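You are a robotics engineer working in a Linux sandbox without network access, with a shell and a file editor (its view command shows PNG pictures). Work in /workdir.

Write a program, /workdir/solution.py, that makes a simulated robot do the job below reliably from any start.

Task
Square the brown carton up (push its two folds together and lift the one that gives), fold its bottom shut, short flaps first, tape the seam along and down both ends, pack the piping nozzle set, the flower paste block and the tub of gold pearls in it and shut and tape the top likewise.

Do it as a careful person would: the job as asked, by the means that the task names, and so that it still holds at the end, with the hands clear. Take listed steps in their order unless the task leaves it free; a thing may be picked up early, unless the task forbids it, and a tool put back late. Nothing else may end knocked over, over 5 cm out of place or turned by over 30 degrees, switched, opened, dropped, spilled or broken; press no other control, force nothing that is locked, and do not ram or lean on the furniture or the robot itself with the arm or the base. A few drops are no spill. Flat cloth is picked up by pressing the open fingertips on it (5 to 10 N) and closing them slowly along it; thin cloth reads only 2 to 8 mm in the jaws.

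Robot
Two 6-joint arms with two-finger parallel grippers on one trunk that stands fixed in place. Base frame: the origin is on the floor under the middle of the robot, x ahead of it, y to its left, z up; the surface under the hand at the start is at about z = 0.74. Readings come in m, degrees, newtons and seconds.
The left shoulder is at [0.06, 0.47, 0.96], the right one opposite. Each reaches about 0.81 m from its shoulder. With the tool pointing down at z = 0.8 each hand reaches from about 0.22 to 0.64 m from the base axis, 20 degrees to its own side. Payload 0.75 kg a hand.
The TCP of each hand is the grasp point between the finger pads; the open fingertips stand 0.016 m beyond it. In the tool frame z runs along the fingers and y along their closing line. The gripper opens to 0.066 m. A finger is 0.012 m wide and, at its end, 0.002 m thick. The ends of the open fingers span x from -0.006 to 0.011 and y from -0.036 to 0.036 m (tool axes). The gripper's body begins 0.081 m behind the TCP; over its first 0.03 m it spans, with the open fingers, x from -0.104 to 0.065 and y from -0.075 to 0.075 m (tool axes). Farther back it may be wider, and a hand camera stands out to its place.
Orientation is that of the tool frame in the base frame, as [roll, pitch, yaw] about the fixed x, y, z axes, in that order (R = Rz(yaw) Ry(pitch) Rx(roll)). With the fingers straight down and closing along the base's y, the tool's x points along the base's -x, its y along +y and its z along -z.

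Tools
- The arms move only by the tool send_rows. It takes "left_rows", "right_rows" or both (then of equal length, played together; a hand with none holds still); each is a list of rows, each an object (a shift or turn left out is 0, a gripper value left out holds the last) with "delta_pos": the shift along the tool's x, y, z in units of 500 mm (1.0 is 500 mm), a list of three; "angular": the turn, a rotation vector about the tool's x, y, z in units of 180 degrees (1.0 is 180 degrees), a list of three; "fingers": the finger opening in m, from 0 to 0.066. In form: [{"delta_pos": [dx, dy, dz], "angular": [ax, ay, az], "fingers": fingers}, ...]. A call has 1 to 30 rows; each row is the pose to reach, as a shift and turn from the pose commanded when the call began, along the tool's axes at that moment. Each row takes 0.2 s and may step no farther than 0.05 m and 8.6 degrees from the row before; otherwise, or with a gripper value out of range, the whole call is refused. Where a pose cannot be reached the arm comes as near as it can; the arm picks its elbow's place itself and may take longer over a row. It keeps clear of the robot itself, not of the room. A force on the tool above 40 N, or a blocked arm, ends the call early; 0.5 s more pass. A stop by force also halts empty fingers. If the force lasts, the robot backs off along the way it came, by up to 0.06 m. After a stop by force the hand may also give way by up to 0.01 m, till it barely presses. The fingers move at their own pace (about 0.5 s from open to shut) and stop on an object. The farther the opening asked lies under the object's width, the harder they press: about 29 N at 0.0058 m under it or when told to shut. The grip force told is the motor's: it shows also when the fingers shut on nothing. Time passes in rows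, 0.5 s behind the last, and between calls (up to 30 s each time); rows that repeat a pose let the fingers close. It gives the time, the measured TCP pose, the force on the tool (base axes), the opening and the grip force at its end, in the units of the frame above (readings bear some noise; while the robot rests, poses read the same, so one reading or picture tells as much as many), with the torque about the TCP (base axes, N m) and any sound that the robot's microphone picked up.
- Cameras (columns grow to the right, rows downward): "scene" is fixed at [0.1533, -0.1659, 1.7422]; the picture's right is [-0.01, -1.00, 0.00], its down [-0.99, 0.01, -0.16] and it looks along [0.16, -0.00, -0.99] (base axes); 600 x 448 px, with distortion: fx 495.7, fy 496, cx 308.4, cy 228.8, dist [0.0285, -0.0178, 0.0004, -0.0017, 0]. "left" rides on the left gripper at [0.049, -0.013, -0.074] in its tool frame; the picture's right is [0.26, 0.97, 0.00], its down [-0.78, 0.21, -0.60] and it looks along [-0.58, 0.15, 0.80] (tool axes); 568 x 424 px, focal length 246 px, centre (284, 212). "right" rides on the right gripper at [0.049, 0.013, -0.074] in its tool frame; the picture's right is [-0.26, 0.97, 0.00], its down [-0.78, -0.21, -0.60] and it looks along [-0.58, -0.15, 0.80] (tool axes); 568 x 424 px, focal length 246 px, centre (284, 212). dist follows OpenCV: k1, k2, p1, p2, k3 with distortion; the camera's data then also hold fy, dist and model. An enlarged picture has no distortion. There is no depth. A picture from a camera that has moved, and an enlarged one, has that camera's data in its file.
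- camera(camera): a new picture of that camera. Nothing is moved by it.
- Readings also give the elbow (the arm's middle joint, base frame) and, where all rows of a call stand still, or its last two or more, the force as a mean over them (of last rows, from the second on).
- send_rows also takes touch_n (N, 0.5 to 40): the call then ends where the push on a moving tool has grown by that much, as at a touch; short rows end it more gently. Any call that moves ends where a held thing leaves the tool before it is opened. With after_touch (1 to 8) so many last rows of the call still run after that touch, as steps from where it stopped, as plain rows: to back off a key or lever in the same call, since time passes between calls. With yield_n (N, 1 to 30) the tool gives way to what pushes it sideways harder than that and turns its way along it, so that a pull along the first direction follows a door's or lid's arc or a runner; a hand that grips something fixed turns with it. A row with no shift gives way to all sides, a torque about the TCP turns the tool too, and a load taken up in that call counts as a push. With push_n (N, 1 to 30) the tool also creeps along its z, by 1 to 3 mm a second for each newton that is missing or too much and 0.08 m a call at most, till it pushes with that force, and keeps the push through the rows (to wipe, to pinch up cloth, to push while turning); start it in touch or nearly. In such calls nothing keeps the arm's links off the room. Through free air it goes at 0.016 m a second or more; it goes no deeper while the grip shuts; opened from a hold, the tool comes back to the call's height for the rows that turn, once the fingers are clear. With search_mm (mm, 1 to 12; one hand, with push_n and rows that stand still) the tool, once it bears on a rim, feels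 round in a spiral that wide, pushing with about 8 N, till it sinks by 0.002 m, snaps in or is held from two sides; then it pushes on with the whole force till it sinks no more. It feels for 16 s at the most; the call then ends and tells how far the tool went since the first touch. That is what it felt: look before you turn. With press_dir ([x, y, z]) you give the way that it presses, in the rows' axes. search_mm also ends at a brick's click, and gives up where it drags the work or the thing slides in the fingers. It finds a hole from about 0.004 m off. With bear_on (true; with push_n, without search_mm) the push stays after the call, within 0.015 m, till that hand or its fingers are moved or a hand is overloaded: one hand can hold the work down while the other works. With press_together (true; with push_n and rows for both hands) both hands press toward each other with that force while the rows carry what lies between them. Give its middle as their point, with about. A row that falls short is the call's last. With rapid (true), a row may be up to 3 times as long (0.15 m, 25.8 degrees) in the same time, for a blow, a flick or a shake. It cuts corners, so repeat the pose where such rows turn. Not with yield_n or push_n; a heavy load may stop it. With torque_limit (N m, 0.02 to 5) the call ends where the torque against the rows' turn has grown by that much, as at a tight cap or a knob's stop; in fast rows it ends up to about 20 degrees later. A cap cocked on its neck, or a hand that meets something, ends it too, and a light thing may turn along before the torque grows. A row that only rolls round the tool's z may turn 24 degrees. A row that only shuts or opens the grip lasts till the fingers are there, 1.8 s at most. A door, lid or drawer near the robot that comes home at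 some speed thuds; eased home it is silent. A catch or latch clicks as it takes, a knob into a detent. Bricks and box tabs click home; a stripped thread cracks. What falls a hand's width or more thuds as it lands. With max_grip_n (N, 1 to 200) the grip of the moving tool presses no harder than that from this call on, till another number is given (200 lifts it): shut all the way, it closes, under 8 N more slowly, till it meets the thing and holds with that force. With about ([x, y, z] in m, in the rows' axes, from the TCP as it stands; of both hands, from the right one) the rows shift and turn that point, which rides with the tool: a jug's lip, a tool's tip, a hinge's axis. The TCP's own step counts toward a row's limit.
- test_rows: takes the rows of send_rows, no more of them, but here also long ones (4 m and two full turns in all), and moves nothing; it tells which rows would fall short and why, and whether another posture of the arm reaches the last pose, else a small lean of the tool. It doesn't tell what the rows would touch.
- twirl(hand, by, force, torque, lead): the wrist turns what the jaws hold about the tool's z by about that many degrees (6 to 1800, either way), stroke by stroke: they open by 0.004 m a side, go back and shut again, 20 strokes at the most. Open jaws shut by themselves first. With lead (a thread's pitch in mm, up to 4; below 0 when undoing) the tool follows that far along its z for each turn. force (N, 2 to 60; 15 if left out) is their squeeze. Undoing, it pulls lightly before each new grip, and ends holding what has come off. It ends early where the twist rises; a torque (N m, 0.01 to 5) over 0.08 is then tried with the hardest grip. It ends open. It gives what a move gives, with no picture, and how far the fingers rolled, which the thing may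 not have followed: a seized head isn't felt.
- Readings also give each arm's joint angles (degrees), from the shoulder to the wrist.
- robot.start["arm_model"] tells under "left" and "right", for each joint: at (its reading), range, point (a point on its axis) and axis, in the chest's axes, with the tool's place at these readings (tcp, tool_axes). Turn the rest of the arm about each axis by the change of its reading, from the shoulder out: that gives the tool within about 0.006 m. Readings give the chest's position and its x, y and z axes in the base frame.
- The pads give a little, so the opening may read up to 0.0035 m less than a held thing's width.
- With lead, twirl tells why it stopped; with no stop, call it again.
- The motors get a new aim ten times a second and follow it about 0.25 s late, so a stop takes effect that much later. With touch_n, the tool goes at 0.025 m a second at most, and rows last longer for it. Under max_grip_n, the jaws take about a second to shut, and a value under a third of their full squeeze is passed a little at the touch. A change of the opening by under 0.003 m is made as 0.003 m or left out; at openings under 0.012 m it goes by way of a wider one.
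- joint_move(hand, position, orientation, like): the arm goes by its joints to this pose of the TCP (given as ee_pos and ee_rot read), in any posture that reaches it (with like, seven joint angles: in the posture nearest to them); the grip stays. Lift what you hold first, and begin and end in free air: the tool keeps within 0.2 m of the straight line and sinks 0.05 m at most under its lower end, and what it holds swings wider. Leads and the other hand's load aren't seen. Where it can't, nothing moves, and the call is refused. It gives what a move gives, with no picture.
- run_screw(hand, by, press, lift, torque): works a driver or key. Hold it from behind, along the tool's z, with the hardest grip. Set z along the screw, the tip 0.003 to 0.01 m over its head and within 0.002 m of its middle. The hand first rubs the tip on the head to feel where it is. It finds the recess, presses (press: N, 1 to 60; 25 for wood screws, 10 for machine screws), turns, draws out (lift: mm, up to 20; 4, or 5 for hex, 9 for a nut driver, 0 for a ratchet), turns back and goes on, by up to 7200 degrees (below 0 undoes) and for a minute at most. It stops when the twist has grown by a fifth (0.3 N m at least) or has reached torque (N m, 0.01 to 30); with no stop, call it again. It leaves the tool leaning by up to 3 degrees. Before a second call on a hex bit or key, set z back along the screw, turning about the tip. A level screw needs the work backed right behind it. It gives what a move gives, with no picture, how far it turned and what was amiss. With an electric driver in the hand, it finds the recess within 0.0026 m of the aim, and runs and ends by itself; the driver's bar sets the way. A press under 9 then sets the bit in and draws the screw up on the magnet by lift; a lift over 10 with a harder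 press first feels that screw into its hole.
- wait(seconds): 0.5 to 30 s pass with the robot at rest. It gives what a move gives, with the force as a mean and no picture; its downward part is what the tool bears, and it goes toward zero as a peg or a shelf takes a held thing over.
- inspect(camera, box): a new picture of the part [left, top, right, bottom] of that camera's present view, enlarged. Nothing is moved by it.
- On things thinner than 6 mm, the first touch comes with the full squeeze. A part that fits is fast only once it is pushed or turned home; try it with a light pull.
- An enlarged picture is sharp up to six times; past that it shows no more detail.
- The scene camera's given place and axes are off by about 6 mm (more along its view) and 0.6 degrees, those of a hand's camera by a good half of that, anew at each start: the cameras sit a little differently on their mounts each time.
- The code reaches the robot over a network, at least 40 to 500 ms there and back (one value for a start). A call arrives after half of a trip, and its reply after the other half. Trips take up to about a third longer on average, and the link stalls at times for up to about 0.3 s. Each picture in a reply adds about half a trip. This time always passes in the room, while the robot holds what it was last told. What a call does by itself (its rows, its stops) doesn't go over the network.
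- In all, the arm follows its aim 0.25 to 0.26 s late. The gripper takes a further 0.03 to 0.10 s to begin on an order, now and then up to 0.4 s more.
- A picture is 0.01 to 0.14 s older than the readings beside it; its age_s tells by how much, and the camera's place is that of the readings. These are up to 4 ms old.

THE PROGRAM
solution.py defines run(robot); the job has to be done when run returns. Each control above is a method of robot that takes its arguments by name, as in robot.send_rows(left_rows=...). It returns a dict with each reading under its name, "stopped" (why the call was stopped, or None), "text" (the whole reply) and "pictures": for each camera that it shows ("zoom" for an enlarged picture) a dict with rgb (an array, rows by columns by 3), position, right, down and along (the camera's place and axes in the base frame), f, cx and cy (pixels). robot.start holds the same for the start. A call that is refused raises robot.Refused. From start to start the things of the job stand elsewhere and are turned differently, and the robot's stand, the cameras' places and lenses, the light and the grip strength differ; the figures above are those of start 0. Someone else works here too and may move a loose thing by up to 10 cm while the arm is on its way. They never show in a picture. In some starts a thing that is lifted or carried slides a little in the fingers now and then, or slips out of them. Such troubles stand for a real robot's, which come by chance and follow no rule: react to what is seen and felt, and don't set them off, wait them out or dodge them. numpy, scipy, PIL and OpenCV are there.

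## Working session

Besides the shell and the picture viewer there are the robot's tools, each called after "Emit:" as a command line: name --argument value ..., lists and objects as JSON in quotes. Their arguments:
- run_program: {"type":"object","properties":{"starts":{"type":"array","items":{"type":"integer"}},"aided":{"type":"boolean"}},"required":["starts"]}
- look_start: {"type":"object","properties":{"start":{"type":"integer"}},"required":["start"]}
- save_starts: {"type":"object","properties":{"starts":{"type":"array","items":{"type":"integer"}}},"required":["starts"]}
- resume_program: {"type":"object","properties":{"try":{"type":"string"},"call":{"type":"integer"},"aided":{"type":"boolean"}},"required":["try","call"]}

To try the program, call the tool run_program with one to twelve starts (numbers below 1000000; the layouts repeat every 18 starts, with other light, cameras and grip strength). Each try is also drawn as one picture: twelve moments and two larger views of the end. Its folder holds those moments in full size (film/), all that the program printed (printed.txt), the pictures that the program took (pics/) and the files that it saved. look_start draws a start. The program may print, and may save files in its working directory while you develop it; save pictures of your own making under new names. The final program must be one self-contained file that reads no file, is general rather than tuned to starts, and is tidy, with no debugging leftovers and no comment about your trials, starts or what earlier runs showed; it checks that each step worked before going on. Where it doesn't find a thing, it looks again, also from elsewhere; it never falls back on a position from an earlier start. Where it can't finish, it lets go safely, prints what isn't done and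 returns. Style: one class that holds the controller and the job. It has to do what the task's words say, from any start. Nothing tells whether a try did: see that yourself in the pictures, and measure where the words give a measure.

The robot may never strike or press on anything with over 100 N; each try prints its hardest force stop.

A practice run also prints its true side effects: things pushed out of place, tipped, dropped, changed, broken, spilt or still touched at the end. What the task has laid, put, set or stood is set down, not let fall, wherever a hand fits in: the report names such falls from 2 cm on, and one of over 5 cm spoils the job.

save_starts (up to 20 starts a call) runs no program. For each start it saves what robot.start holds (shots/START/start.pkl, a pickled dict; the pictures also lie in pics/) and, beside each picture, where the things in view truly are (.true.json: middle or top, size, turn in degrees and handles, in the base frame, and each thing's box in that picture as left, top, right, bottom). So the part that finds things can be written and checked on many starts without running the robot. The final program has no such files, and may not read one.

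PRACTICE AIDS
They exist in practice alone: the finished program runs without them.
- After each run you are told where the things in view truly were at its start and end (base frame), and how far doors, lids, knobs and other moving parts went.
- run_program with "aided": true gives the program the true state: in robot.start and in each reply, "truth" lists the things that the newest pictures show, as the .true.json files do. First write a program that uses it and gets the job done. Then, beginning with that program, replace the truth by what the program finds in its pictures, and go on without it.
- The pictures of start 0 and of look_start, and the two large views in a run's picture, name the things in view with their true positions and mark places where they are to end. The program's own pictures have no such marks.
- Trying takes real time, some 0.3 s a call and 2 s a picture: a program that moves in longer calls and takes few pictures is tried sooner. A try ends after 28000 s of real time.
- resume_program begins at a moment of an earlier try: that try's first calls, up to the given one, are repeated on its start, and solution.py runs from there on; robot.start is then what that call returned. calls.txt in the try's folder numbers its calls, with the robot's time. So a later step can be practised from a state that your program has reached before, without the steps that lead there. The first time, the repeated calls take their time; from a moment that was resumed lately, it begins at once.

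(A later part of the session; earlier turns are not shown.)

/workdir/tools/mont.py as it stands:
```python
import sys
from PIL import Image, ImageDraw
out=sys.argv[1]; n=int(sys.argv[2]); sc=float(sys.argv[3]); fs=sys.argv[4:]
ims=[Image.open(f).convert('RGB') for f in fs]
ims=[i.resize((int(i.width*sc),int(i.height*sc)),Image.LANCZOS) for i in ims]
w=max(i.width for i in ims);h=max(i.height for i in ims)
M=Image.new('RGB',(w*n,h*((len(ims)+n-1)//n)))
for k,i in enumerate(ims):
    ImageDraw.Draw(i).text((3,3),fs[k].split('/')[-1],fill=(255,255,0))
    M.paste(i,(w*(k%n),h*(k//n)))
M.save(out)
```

```bash
cd /workdir; ls
```

```text
exp
out
pics
runs
shots
solution.py
start0
tools
```

```bash
cd /workdir; cat tools/dev.py; cat tools/kin.py; cat tools/mk.py
```

```text
import numpy as np, pickle, time, json
from scipy.spatial.transform import Rotation as Rot
np.set_printoptions(precision=4,suppress=True,linewidth=200)
X,Y,Z=np.eye(3)
def V(*a): return np.array(a,float)
def unit(v): v=np.array(v,float); return v/np.linalg.norm(v)
def rpy(a): return Rot.from_euler('xyz',a,degrees=True).as_matrix()
def rv(axis,deg): return Rot.from_rotvec(np.radians(deg)*unit(axis)).as_matrix()
def frame(z,x):
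    z=unit(z); x=unit(np.array(x,float)-z*np.dot(x,z)); return np.column_stack([x,np.cross(z,x),z])
DOWN=np.diag([-1.,1,-1])
TIP=V(0.0025,0,0.016)
HANDS=('left','right')
class B:
    def __init__(s,robot,state=None):
        s.r=robot; s.last=robot.start; s.n=0; s.log=[]
        s.cmd={h:s.pose(h) for h in HANDS}; s.truth={}; s.mem={}
        if state: s.cmd=state['cmd']; s.n=state['n']; s.truth=state['truth']; s.mem=state['mem']
        s.eat(robot.start)
    def eat(s,r):
        for t in r.get('truth',[]) or []: s.truth[t['name'].replace('brown carton ','')]=t
        s.seen=[t['name'].replace('brown carton ','') for t in r.get('truth',[]) or []]
    def call(s,name,**kw):
        r=getattr(s.r,name)(**kw); s.n+=1; s.eat(r)
        if 'left_ee_pos' in r:
            s.last=r; s.log.append((s.n,name,{h:s.cmd[h] for h in HANDS},{k:v for k,v in r.items() if k not in('pictures','text')}))
        return r
    def mark(s,name):
        pickle.dump(dict(cmd=s.cmd,n=s.n,truth=s.truth,mem=s.mem),open(f'state_{name}.pkl','wb')); print('MARK',name,s.n)
        pickle.dump(s.log,open('log.pkl','wb'))
    def pose(s,h): return np.array(s.last[h+'_ee_pos']),rpy(s.last[h+'_ee_rot'])
    def rows(s,h,path):
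        p0,R0=s.cmd[h]; out=[]
        for p,R,f in path:
            d={'delta_pos':(R0.T@(p-p0)/0.5).tolist(),'angular':(Rot.from_matrix(R0.T@R).as_rotvec()/np.pi).tolist()}
            if f is not None: d['fingers']=float(f)
            out.append(d)
        return out
    def go(s,left=None,right=None,step=0.03,astep=7,hold=0,quiet=False,**kw):
        W={h:(w if isinstance(w,list) else [w]) for h,w in(('left',left),('right',right)) if w is not None}
        m=max(len(w) for w in W.values()); P={h:[] for h in W}; cur=dict(s.cmd)
        for i in range(m):
            seg={}; n=1
            for h,w in W.items():
                t=tuple(w[min(i,len(w)-1)])+(None,None); p0,R0=cur[h]
                p=p0 if t[0] is None else np.array(t[0],float); R=R0 if t[1] is None else t[1]
                d=Rot.from_matrix(R0.T@R).as_rotvec(); seg[h]=(p0,R0,p,d,t[2]); cur[h]=(p,R)
                n=int(max(n,np.ceil(np.linalg.norm(p-p0)/step-1e-6),np.ceil(np.degrees(np.linalg.norm(d))/astep-1e-6)))
            for h,(p0,R0,p,d,f) in seg.items():
                P[h]+=[(p0+(p-p0)*k/n,R0@Rot.from_rotvec(d*k/n).as_matrix(),f) for k in range(1,n+1)]
        for h in P: P[h]+=[P[h][-1]]*hold
        ok=True
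        for i in range(0,len(next(iter(P.values()))),30):
            a={h+'_rows':s.rows(h,P[h][i:i+30]) for h in P}
            for h in P: s.cmd[h]=P[h][i:i+30][-1][:2]
            r=s.call('send_rows',**a,**kw)
            extra=[l for l in r['text'].split('\n') if not l.startswith(('stops so far','stopped','clock','left_','right_','chest','left joints allow','right joints allow'))]
            if any(extra): print('  !!',s.n,extra)
            if r['stopped']:
                print('  STOP',r['stopped']); ok=False
                for h in HANDS: s.cmd[h]=s.pose(h)
                break
        if not quiet:
            for h in P: s.rep(h)
        return ok
    def jm(s,h,p,R,like=None):
        kw={} if like is None else {'like':like}
        s.cmd[h]=(np.array(p,float),R)
        s.call('joint_move',hand=h,position=list(map(float,p)),orientation=Rot.from_matrix(R).as_euler('xyz',degrees=True).tolist(),**kw); s.rep(h)
    def jgo(s,left=None,right=None,**kw):
        W={h:w for h,w in(('left',left),('right',right)) if w is not None}; Q={}
        for h,w in W.items():
            q0=ik(h,*s.cmd[h],s.q(h)); q0=s.q(h) if q0 is None else q0
            Q[h]=(q0,ik(h,w[0],w[1]))
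        n=int(max(np.abs(b-a).max() for a,b in Q.values())/0.1)+1
        return s.go(**{h:[fk(h,a+(b-a)*k/n)[:2]+tuple(W[h][2:]) for k in range(1,n+1)] for h,(a,b) in Q.items()},step=0.049,astep=8.5,**kw)
    def q(s,h): return np.radians(np.delete(s.last[h+'_joint angles'],2))
    def ff(s,h,t,F):
        q=ik(h,t[0],t[1],s.q(h)); q=q+jac(h,q)[:3].T@np.array(F,float)/KP
        return fk(h,q)[:2]+tuple(t[2:])
    def rep(s,h):
        p,R=s.pose(h); pc,Rc=s.cmd[h]
        print(f"{s.n} {h[0].upper()} p{np.round(p*1e3).astype(int)} e{np.round((p-pc)*1e3).astype(int)} a{np.round(np.degrees(Rot.from_matrix(R@Rc.T).as_rotvec()),1)} F{np.round(s.last[h+'_contact_force']).astype(int)} o{s.last[h+'_opening']*1e3:.1f} q{np.round(np.delete(s.last[h+'_joint angles'],2)).astype(int)}")
    def pic(s,cam='scene',box=None):
        if box is None: return s.call('camera',camera=cam)['pictures'][cam]
        return s.call('inspect',camera=cam,box=[int(b) for b in box])['pictures']['zoom']
    def zoom(s,p,half=0.2):
        c=s.mem.setdefault('scene',None) or {k:v for k,v in (s.r.start.get('pictures',{}).get('scene') or s.pic()).items() if k!='rgb'}; s.mem['scene']=c
        d=np.array(p)-c['position']; z=d@c['along']; u=c['f']*(d@c['right'])/z+c['cx']; v=c['f']*(d@c['down'])/z+c['cy']; w=c['f']*half/z
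        return s.pic('scene',[max(0,u-w*4/3),max(0,v-w),min(599,u+w*4/3),min(447,v+w)])
    def tr(s):
        o=[]
        for k in s.seen:
            t=s.truth[k]
            if 'now' in t and (abs(t['now'])<0.5 or k in('back wall','right wall') and 'left wall' in s.seen): continue
            if 'now' in t: o.append(''.join(w[0] for w in k.split()).upper().replace('F','f',0)+('' if 'flap' in k else '')+f"={t['now']:.1f}")
            elif k in('brown carton','red tape gun'): o.append(f"{k[-6:]}{np.round(np.array(t['centre'])*1e3).astype(int)}y{t['yaw']:.0f}t{t['tilt']:.0f}")
        print('   T',' '.join(sorted(o)))
def tip(p,R,f=None): return (np.array(p,float)-R@TIP,R,f)
KP=V(70,265,227,40,37,8)
import numpy as np
from scipy.spatial.transform import Rotation as Rot
def _r(ax,a):
    c,s=np.cos(a),np.sin(a)
    return np.array([[c,-s,0],[s,c,0],[0,0,1]]) if ax=='z' else np.array([[c,0,s],[0,1,0],[-s,0,c]])
UP,OFF,FORE,HAND=0.30594,np.radians(11.31),0.3,0.1997
QLO=np.radians([-175,-104,2,-175,-105,-175]); QHI=np.radians([175,70,178,175,126,175])
def fk(h,q):
    """q: six angles (rad) as read. returns tcp, R, joint points, joint axes"""
    m=-1 if h=='left' else 1
    S=np.array([0.06,-0.47*m,0.96]); A=_r('z',m*q[0])
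    E=S+A@_r('y',q[1]+OFF)[:,2]*UP; B=A@_r('y',q[1]+q[2]); W=E+B[:,2]*FORE
    C=B@_r('z',m*q[3]); D=C@_r('y',q[4]); R=D@_r('z',m*q[5])
    return W+R[:,2]*HAND,R,np.array([S,S,E,W,W,W]),np.array([[0,0,m],A[:,1],A[:,1],m*B[:,2],C[:,1],m*D[:,2]])
def jac(h,q):
    p,R,P,A=fk(h,q); return np.vstack([np.cross(A,p-P).T,A.T])
def ik(h,p,R,near=None):
    m=-1 if h=='left' else 1
    w=np.asarray(p)-R[:,2]*HAND-np.array([0.06,-0.47*m,0.96]); r=np.hypot(w[0],w[1]); d=np.linalg.norm(w)
    if d>UP+FORE-1e-4: return None
    q0=m*np.arctan2(w[1],w[0]); a=np.arctan2(r,w[2])
    u=a-np.arccos((UP**2+d*d-FORE**2)/(2*UP*d)); f=a+np.arccos((FORE**2+d*d-UP**2)/(2*FORE*d))
    M=(_r('z',m*q0)@_r('y',f)).T@R; sols=[]
    for s in(1,-1):
        q4=s*np.arccos(np.clip(M[2,2],-1,1)); q3=np.arctan2(s*M[1,2],s*M[0,2]); q5=np.arctan2(s*M[2,1],-s*M[2,0])
        sols.append(np.array([q0,u-OFF,f-u+OFF,m*q3,q4,m*q5]))
    if near is None: return sols[0]
    for s in sols: s[[3,5]]+=2*np.pi*np.round((near-s)[[3,5]]/(2*np.pi))
    return min(sols,key=lambda s:np.abs(s-near).sum())
import sys,base64
# mk.py exp.py [state.pkl]
src=open('/workdir/tools/kin.py').read()+open('/workdir/tools/dev.py').read()
st='None'
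if len(sys.argv)>2: st='pickle.loads(__import__("base64").b64decode(%r))'%base64.b64encode(open(sys.argv[2],'rb').read())
src+='\nSTATE='+st+'\n'+open(sys.argv[1]).read()
open('/workdir/solution.py','w').write(src)
```

```bash
cd /workdir; cat exp/gun.py exp/box.py; cat tools/dry.py tools/env.py
```

```text
ROLLER=V(0.142,-0.053,0)
def grasp_T(beta,gx=-0.055,gz=-0.003):
    a=np.radians(beta); return V(gx,-0.017,gz),frame(V(np.sin(a),0,-np.cos(a)),V(-np.cos(a),0,-np.sin(a)))
def gunR(t,al,n=-Z):
    a=np.radians(al); x=n*np.cos(a)+t*np.sin(a); y=n*np.sin(a)-t*np.cos(a); return np.column_stack([x,y,np.cross(x,y)])
def at_roller(p,Rg,G): return (p+Rg@(G[0]-ROLLER),Rg@G[1])
def pick_gun(b,G):
    t=b.truth['red tape gun']; c=V(*t['centre']); Rg=rv(Z,t['yaw']); p=c+Rg@G[0]; R=Rg@G[1]
    b.go(right=(p-0.08*R[:,2]+0.05*Z,R,0.05),quiet=True); b.go(right=[(p-0.05*R[:,2],R),(p-0.004*Z,R)],step=0.015)
    b.pic('right')
    b.go(right=(None,None,0.0),hold=5); b.tr()
    b.go(right=(p+0.15*Z,R),step=0.015); b.tr()
def geo(b):
    t=b.truth['brown carton']; a=np.radians(t['yaw']+180); c=V(*t['centre'][:2],0.74); u=V(np.cos(a),np.sin(a),0); return c,u,np.cross(u,Z)
def boxf(b):
    """centre, u (left), a (bottom->top), w (front->back), shear"""
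    T={k:b.truth[k] for k in b.seen}
    a=-unit(sum(V(*T[k]['axis']) for k in T if k.endswith('wall')))
    u=unit(sum(s*V(*T[k]['axis']) for k,s in(('front bottom flap',1),('back bottom flap',-1),('front top flap',-1),('back top flap',1)) if k in T))
    u=unit(u-a*(u@a)); w=np.cross(a,u)
    th=T['left wall']['now'] if 'left wall' in T else T['right wall']['now'] if 'right wall' in T else 180-T['back wall']['now']
    t=np.radians(th); return V(*T['brown carton']['centre'])+0.00175*w+0.075*(-np.cos(t)*u+np.sin(t)*w),u,a,w,th
def flat(u): return unit(u*V(1,1,0))
def paddle(C,u,side,rho,gap,gam=45,f=0.066):
    v=np.cross(u,Z); d=-Z*np.cos(np.radians(rho))+v*np.sin(np.radians(rho)); g=np.radians(gam)
    R=frame(-side*u*np.cos(g)+d*np.sin(g),d); return tip(C+side*(0.1085+gap)*u,R,f)
def both(b,f,**kw):
    return b.go(left=f('left',1),right=f('right',-1),**kw)
def tumble(b,C,u,h0,h1,dest,F=9,r0=20):
    """C: contact centre now; turns near end up by 90 deg"""
    b.jgo(**{h:paddle(C+0.16*Z,u,s,0,0.08) for h,s in(('left',1),('right',-1))})
    both(b,lambda h,s:[paddle(C,u,s,r0,0.06),paddle(C,u,s,r0,0.03)],step=0.02,quiet=True)
    both(b,lambda h,s:b.ff(h,paddle(C,u,s,r0,0.0),-s*F*u),step=0.008); b.tr(); b.pic()
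    def P(k):
        ang=90*k; hz=0.74+h0*np.cos(np.radians(ang))+h1*np.sin(np.radians(ang))
        p=C+(dest-C)*min(1,2*k); p[2]=hz+0.02
        return p,unit(u+(Y-u)*min(1,2*k)),r0-ang
    ks=np.linspace(0,1,10)
    both(b,lambda h,s:[b.ff(h,paddle(P(k)[0],P(k)[1],s,P(k)[2],0),-s*F*P(k)[1]) for k in ks[:5]],step=0.015,astep=4); b.tr(); b.pic()
    both(b,lambda h,s:[b.ff(h,paddle(P(k)[0],P(k)[1],s,P(k)[2],0),-s*F*P(k)[1]) for k in ks[5:]],step=0.015,astep=4); b.tr()
    E=P(1)[0]-0.025*Z
    both(b,lambda h,s:b.ff(h,paddle(E,Y,s,r0-90,0),-s*F*Y),step=0.008); b.tr(); b.pic()
    both(b,lambda h,s:[paddle(E,Y,s,r0-90,0.03),paddle(E+0.05*Z,Y,s,-30,0.08)],step=0.015,quiet=True); b.pic(); b.tr()
def pinchR(u,rho,psi,sx):
    v=np.cross(u,Z); d=-Z*np.cos(np.radians(rho))+v*np.sin(np.radians(rho)); g=np.radians(psi)
    return frame(d*np.cos(g)+u*np.sin(g),sx*u)
def lean(d,t,cube=1):
    """tool leaning toward horizontal d by t deg; cube=1: camera side underneath/outward"""
    a=np.radians(t); return frame(-d*np.sin(a)-Z*np.cos(a),cube*d)
def onflap(H,n,ph,r,off=0.0055):
    a=np.radians(ph); return H+r*(-n*np.sin(a)+Z*np.cos(a))+off*(n*np.cos(a)+Z*np.sin(a))
def side(u,s,t,hv=-1):
    """tool leaning outward along s*u, rail along u, housing toward the robot"""
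    a=np.radians(t); return frame(-s*u*np.sin(a)-Z*np.cos(a),-hv*np.cross(u,Z))
def U(g): a=np.radians(g); return V(-np.sin(a),np.cos(a),0)
def pinch_short(C,u,s,ph,r=0.058,psi=15,dv=0.015,f=None):
    v=np.cross(u,Z); a=np.radians(ph); e=-s*u*np.sin(a)+Z*np.cos(a); g=np.radians(psi)
    return C+s*0.1068*u+0.047*Z+r*e+dv*v,frame(-e*np.cos(g)+v*np.sin(g),-v),f
def pinch_long(C,u,s,ph=0,du=0,r=0.055,psi=0,f=None,sx=-1):
    """s=+1 far (back) flap, -1 near flap"""
    v=np.cross(u,Z); a=np.radians(ph); e=-s*v*np.sin(a)+Z*np.cos(a); g=np.radians(psi)
    return C+s*0.0768*v+0.051*Z+r*e+du*u,frame(-e*np.cos(g)+u*np.sin(g),sx*u),f
def poke(C,u,s,ph,r=0.06,dv=0,out=30,fw=20,off=0.0055,up=0):
    v=np.cross(u,Z); R=frame(-Z-s*u*np.tan(np.radians(out))+v*np.tan(np.radians(fw)),-v)
    return tip(onflap(C+s*0.105*u+0.047*Z,s*u,ph,r,off)+up*Z+dv*v,R,0.0)
def poke_long(C,u,s,ph,r=0.06,du=0,out=30,sw=20,off=0.0055,up=0,f=0.0,x=None):
    v=np.cross(u,Z); R=frame(-Z-s*v*np.tan(np.radians(out))-u*np.tan(np.radians(sw)),u if x is None else x)
    return tip(onflap(C+s*0.075*v+0.051*Z,s*v,ph,r,off)+up*Z+du*u,R,f)
def straddle(C,u,du=0,up=0,sw=20,dv=0,f=0.066):
    v=np.cross(u,Z); return tip(C+(0.0545+up)*Z+du*u+dv*v,frame(-Z-u*np.tan(np.radians(sw)),u),f)
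def pad(C,n,half,hz,ph,r=0.06,out=50,off=0.0055,up=0,f=0.066):
    a=np.radians(out); return tip(onflap(C+half*n+hz*Z,n,ph,r,off)+up*Z,frame(-n*np.sin(a)-Z*np.cos(a),n),f)
def DRY(b): return b.r.__class__.__name__=='F'
def look(b,C=None,u=None):
    b.pic(); b.tr()
    if not DRY(b) or C is None: C,u=boxf(b)[:2]
    u=flat(u); return C,u,np.cross(u,Z)
def press(b,h,g,H,n,pose,r=0.06,end=92,dph=14,ph0=0,lead=0.045,verbose=True):
    """h pushes flap (hinge H, outward n) by feedback while g holds. pose(pt,ph)->(tcp,R,f) puts the pushing tip at pt"""
    g0=b.pose(g)[0] if g else None; ph=ph0
    for i in range(16):
        d=(b.pose(g)[0]-g0)*V(1,1,0) if g else 0*Z
        if i:
            pt=b.pose(h)[0]-pose(0*Z,ph)[0]-H-d; ph=np.degrees(np.arctan2(-pt@n,pt[2])+np.arcsin(0.004/np.hypot(pt@n,pt[2])))
            if verbose: print(f'  ph {ph:.0f} r {np.hypot(pt@n,pt[2])*1e3:.0f} d {d@n*1e3:.0f} e{np.round((b.cmd[h][0]-b.pose(h)[0])*1e3)}',end=''); b.tr()
            if ph>end-2: return True
        nx=min(ph+dph,end+3); t=pose(onflap(H+d,n,nx,r,0.004),nx)
        e=b.cmd[h][0]-b.pose(h)[0] if i else 0*Z; e=e*min(1,lead/(np.linalg.norm(e)+1e-9))
        k={h:(t[0]+e-0.5*d,)+t[1:]}
        if g: k[g]=(b.cmd[g][0]-0.5*d,None)
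        if not b.go(step=0.01,quiet=True,**k): return False
    return False
def gunth(u,th):
    """th: lean of the gun from upright; <0 handle leans toward travel u"""
    return gunR(u,th)
def gunrep(b,C,u):
    t=b.truth['red tape gun']; v=np.cross(u,Z); M=np.array([u,v,Z]); c=V(*t['centre']); h=V(*t['handles'][0])
    d=c-h; a=np.arctan2(d@u,-d[2])-np.arctan2(-0.017,0.094)*1; Rg=gunR(u,np.degrees(a)); r=c+Rg@ROLLER
    print('   gun c',np.round(M@(c-C)*1e3),'h',np.round(M@(h-C)*1e3),'th %.0f'%np.degrees(a),'roller',np.round(M@(r-C)*1e3),'seen' if 'red tape gun' in b.seen else 'OLD')
def GT(beta,gx=-0.045):
    p,R=grasp_T(beta,gx); return p,R@rv(Z,180)
def other(q):
    q=q+V(0,0,0,np.pi,-2*q[4],np.pi); q[[3,5]]=(q[[3,5]]+np.pi)%(2*np.pi)-np.pi; return q
def jq(b,h,Q,f=None,**kw):
    q=ik(h,*b.cmd[h],b.q(h)); L=[]
    for t in Q:
        n=int(np.abs(t-q).max()/0.1)+1; L+=[fk(h,q+(t-q)*k/n)[:2]+(f,) for k in range(1,n+1)]; q=t
    return b.go(**{h:L},step=0.049,astep=8.5,**kw)
def load(h,t,q,F,at,W=4.5,com=None):
    """command that holds the gun's weight and presses with F at point at"""
    q=ik(h,t[0],t[1],q); J=jac(h,q); F=np.array(F,float)
    w=np.r_[F+W*Z,np.cross(at-t[0],F)+np.cross(com-t[0],W*Z)]
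    return fk(h,q+J.T@w/KP)[:2],q
FRIC=np.radians([0.18,0.8,0.5,0.6,0.2,0.2]); SAG=np.radians([0,0.45,0.07,0,0,0])
from scipy.optimize import least_squares
def inhand(b,G):
    """true gun pose in the read tool frame, as a grasp G"""
    if DRY(b) or 'red tape gun' not in b.seen: print('   gun unseen'); return G
    t=b.truth['red tape gun']; c=V(*t['centre']); h=V(*t['handles'][0]); p,R=b.pose('right'); R0=R@G[1].T
    def res(w):
        Rg=Rot.from_rotvec(w).as_matrix()@R0; x=Rg[:,0]; a=np.radians(t['yaw'])
        return np.r_[(c+Rg@V(-0.094,-0.017,0)-h)/0.0005,(np.degrees(np.arccos(Rg[2,2]))-t['tilt'])/0.4,(x[0]*np.sin(a)-x[1]*np.cos(a))/0.008,w/0.08]
    w=least_squares(res,np.zeros(3)).x; Rg=Rot.from_rotvec(w).as_matrix()@R0
    N=(Rg.T@(p-c),Rg.T@R); print('   inhand tcp',np.round(N[0]*1e3),'dw',np.round(np.degrees(Rg.T@w),1),'droller',np.round((R@N[1].T@(ROLLER-N[0])-R@G[1].T@(ROLLER-G[0]))*1e3)); return N
def track(b,paths,step=0.02,astep=6,W={},**kw):
    """paths[h]=[(p,R,F,at,f)] wanted poses; adds stiffness and friction feed-forward"""
    out={}
    m=max(len(w) for w in paths.values()); S=b.mem.setdefault('trk',{}); rows={h:[] for h in paths}
    for h in paths:
        if h not in S or np.linalg.norm(S[h]['cmd']-b.cmd[h][0])>1e-6:
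            p,R=b.pose(h); q=b.q(h); qc=ik(h,*b.cmd[h],q); S[h]=dict(p=p,R=R,F=0*Z,q=q,s=np.clip((qc-q+SAG)/FRIC,-1,1))
    for i in range(m):
        T={h:w[min(i,len(w)-1)] for h,w in paths.items()}
        n=int(max(max(np.linalg.norm(t[0]-S[h]['p'])/step,np.degrees(Rot.from_matrix(S[h]['R'].T@t[1]).magnitude())/astep,np.linalg.norm(t[2]-S[h]['F'])/2.5) for h,t in T.items()))+1
        for h,t in T.items():
            s=S[h]; p0,R0,F0=s['p'],s['R'],s['F']; d=Rot.from_matrix(R0.T@t[1]).as_rotvec()
            for k in range(1,n+1):
                p=p0+(t[0]-p0)*k/n; R=R0@Rot.from_rotvec(d*k/n).as_matrix(); F=F0+(t[2]-F0)*k/n
                q=ik(h,p,R,s['q']); s['s']=np.clip(s['s']+(q-s['q'])/0.004,-1,1); s['q']=q
                w=np.r_[F,np.cross(R@t[3],F)]
                if h in W: w=w+np.r_[W[h][0]*Z,np.cross(R@W[h][1],W[h][0]*Z)]
                rows[h].append(fk(h,q+jac(h,q).T@w/KP-SAG+FRIC*s['s'])[:2]+(t[4],))
            s.update(p=t[0],R=t[1],F=t[2])
    ok=b.go(**rows,step=0.049,astep=8.5,quiet=True,**kw)
    for h in paths: S[h]['cmd']=b.cmd[h][0] if ok else 9*Z
    return ok
def wall_pose(C,n,half,roll,tau,F=0,f=0.066,gap=0):
    """open fingertips on the wall with outward normal n; roll: matrix; housing down at roll=I"""
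    R=roll@frame(-n,Z)@rv(Y,-tau); return tip(C+(half+gap)*n,R)[:2]+(-F*n,TIP,f)
"""dry run of solution.py: kinematics only, truth frozen. usage: dry.py runs/X callno"""
import sys,pickle,runpy,numpy as np,os
sys.path.insert(0,'/workdir/tools')
from kin import *
from scipy.spatial.transform import Rotation as Rot
log=pickle.load(open(sys.argv[1]+'/log.pkl','rb')); n=int(sys.argv[2])
last=[l for l in log if l[0]<=n][-1][3] if any(l[0]<=n for l in log) else log[0][3]
G=runpy.run_path('/workdir/solution.py'); ST=G.get('STATE')
os.makedirs('/tmp/dry',exist_ok=True); os.chdir('/tmp/dry')
class F:
    class Refused(Exception): pass
    def __init__(s):
        s.d=dict(last); s.d['truth']=list(ST['truth'].values()) if ST else last.get('truth',[])
        s.c={h:(ST["cmd"][h] if ST and ST["n"]==n else (np.array(last[h+'_ee_pos']),Rot.from_euler('xyz',last[h+'_ee_rot'],degrees=True).as_matrix())) for h in('left','right')}
        s.q={h:np.radians(np.delete(last[h+'_joint angles'],2)) for h in s.c}; s.k=n; s.start=s.out(); s.t=0
    def out(s):
        for h in s.c:
            s.d[h+'_ee_pos']=list(s.c[h][0]); s.d[h+'_ee_rot']=list(Rot.from_matrix(s.c[h][1]).as_euler('xyz',degrees=True)); s.d[h+'_joint angles']=list(np.insert(np.degrees(s.q[h]),2,0))
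        c=dict(rgb=np.zeros((448,600,3),np.uint8),position=np.array([.15,-.16,1.74]),right=np.array([0,-1.,0]),down=np.array([-.99,0,-.16]),along=np.array([.16,0,-.99]),f=495,cx=300,cy=224)
        return dict(s.d,stopped=None,text='',pictures={k:c for k in('scene','left','right','zoom')})
    def send_rows(s,**kw):
        s.k+=1
        for h in s.c:
            p0,R0=s.c[h]; bad=set()
            for r in kw.get(h+'_rows') or []:
                p=p0+R0@np.array(r.get('delta_pos',[0,0,0]))*.5; R=R0@Rot.from_rotvec(np.array(r.get('angular',[0,0,0]))*np.pi).as_matrix(); s.c[h]=(p,R)
                q=ik(h,p,R,s.q[h])
                if q is None: bad.add('reach'); continue
                if np.any(q<QLO) or np.any(q>QHI): bad.add('limit%s'%np.where((q<QLO)|(q>QHI))[0])
                if np.abs(q-s.q[h]).max()>0.5: bad.add('jump')
                s.q[h]=q
            if bad: print('>>>',s.k,h,bad,np.round(s.c[h][0],3),file=sys.stderr)
        s.t+=0.5+0.2*max(len(kw.get(h+'_rows') or []) for h in s.c)
        return s.out()
    def __getattr__(s,k):
        def f(**kw): s.k+=1; return s.out()
        return f
r=F(); o=sys.stdout
if len(sys.argv)<4: sys.stdout=open('/dev/null','w')
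G['run'](r); print('dry ok, calls to',r.k,'sim s',round(r.t),file=o)
exec(open('/workdir/tools/kin.py').read()+open('/workdir/tools/dev.py').read()+open('/workdir/exp/gun.py').read()+open('/workdir/exp/box.py').read())
def show(h,poses):
    q=None
    for t in poses:
        n=ik(h,t[0],t[1],q)
        S=V(0.06,0.47 if h=='left' else -0.47,0.96)
        print(h[0],None if n is None else np.degrees(n).round().astype(int),round(np.linalg.norm(t[0]-t[1][:,2]*HAND-S),3)); q=q if n is None else n
```

```bash
cd /workdir; cat exp/e35.py | sed -n '/^def run/,$p'; python3 tools/mont.py out/m.png 3 1.0 shots/0/pics/*scene.png shots/3/pics/*scene.png shots/7/pics/*scene.png shots/8/pics/*scene.png shots/12/pics/*scene.png shots/15/pics/*scene.png
```

```text
def run(robot):
    b=B(robot,STATE); S={'left':1,'right':-1}
    def box():
        b.pic(); C,u=boxf(b)[:2]; u=flat(u); return C*V(1,1,0)+0.866*Z,u,np.cross(u,Z)
    def test(name,f,pic=False):
        C,u,v=box(); M=np.array([u,v,Z]); print(name)
        def P(gap,up,F):
            o={}
            for h,s in S.items():
                p,R,n,op=f(C,u,v,s); o[h]=(p+gap*n+up*Z,R,-F*n,TIP,op)
            return o
        def mv(L,rep=True,**k):
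            track(b,{h:[l[h] for l in L] for h in S},**k)
            if rep:
                b.pic(); t=b.truth['brown carton']
                print(b.n,*['%s e%s'%(np.round(M@(b.pose(h)[0]-L[-1][h][0])*1e3),np.round(M@(b.cmd[h][0]-b.pose(h)[0])*1e3)) for h in S],np.round(M@(V(*t['centre'])-C)*1e3),t['yaw'],t['tilt'],'back',b.truth['back wall']['centre'][2])
        b.jgo(**{h:t[:2]+t[4:] for h,t in P(0.05,0.1,0).items()},quiet=True)
        mv([P(0.04,0,0),P(0.008,0,0)],False); mv([P(0.004,0,7)],step=0.008)
        if pic: b.pic('left')
        mv([P(0.004,0.025,7)],step=0.008); b.call('wait',seconds=4); mv([P(0.004,0.026,7)],step=0.008)
        mv([P(0.004,0.0,7),P(0.004,0,0),P(0.04,0,0),P(0.05,0.1,0)],False,step=0.012)
    def wall(f,t):
        def g(C,u,v,s):
            n=s*v; R=frame(-n-Z*np.tan(np.radians(t)),-s*Z); return tip(C+0.0785*n+0.022*Z,R)[0],R,n,f
        return g
    def corner(C,u,v,s):
        n=unit(s*(v+u*0.72)); R=frame(-s*(v+u)-0.3*Z,-Z); return C+s*(0.0785*v+0.1085*u)-0.017*unit(s*(u+v)),R,n,0.066
    def outer(C,u,v,s):
        n=s*v; a=np.radians(14); R=frame(-Z*np.cos(a)-n*np.sin(a),-u); return C+0.0785*n+0.036*n+0.01*Z,R,n,0.066
    def w2(tl,xl,tr,xr,f,z=0.022):
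        def g(C,u,v,s):
            n=s*v; t,x=(tl,xl) if s>0 else (tr,xr); x={'up':Z,'dn':-Z,'u':u,'-u':-u}[x]
            R=frame(-n-Z*np.tan(np.radians(t)),x); return tip(C+0.0805*n+z*Z,R)[0],R,n,f
        return g
    for a in((25,'dn',25,'up',0.066,-0.015),(10,'dn',10,'up',0.066,0.005),(25,'up',25,'up',0.066,-0.015),(35,'dn',35,'up',0.066,-0.015)): test(str(a),w2(*a))
```

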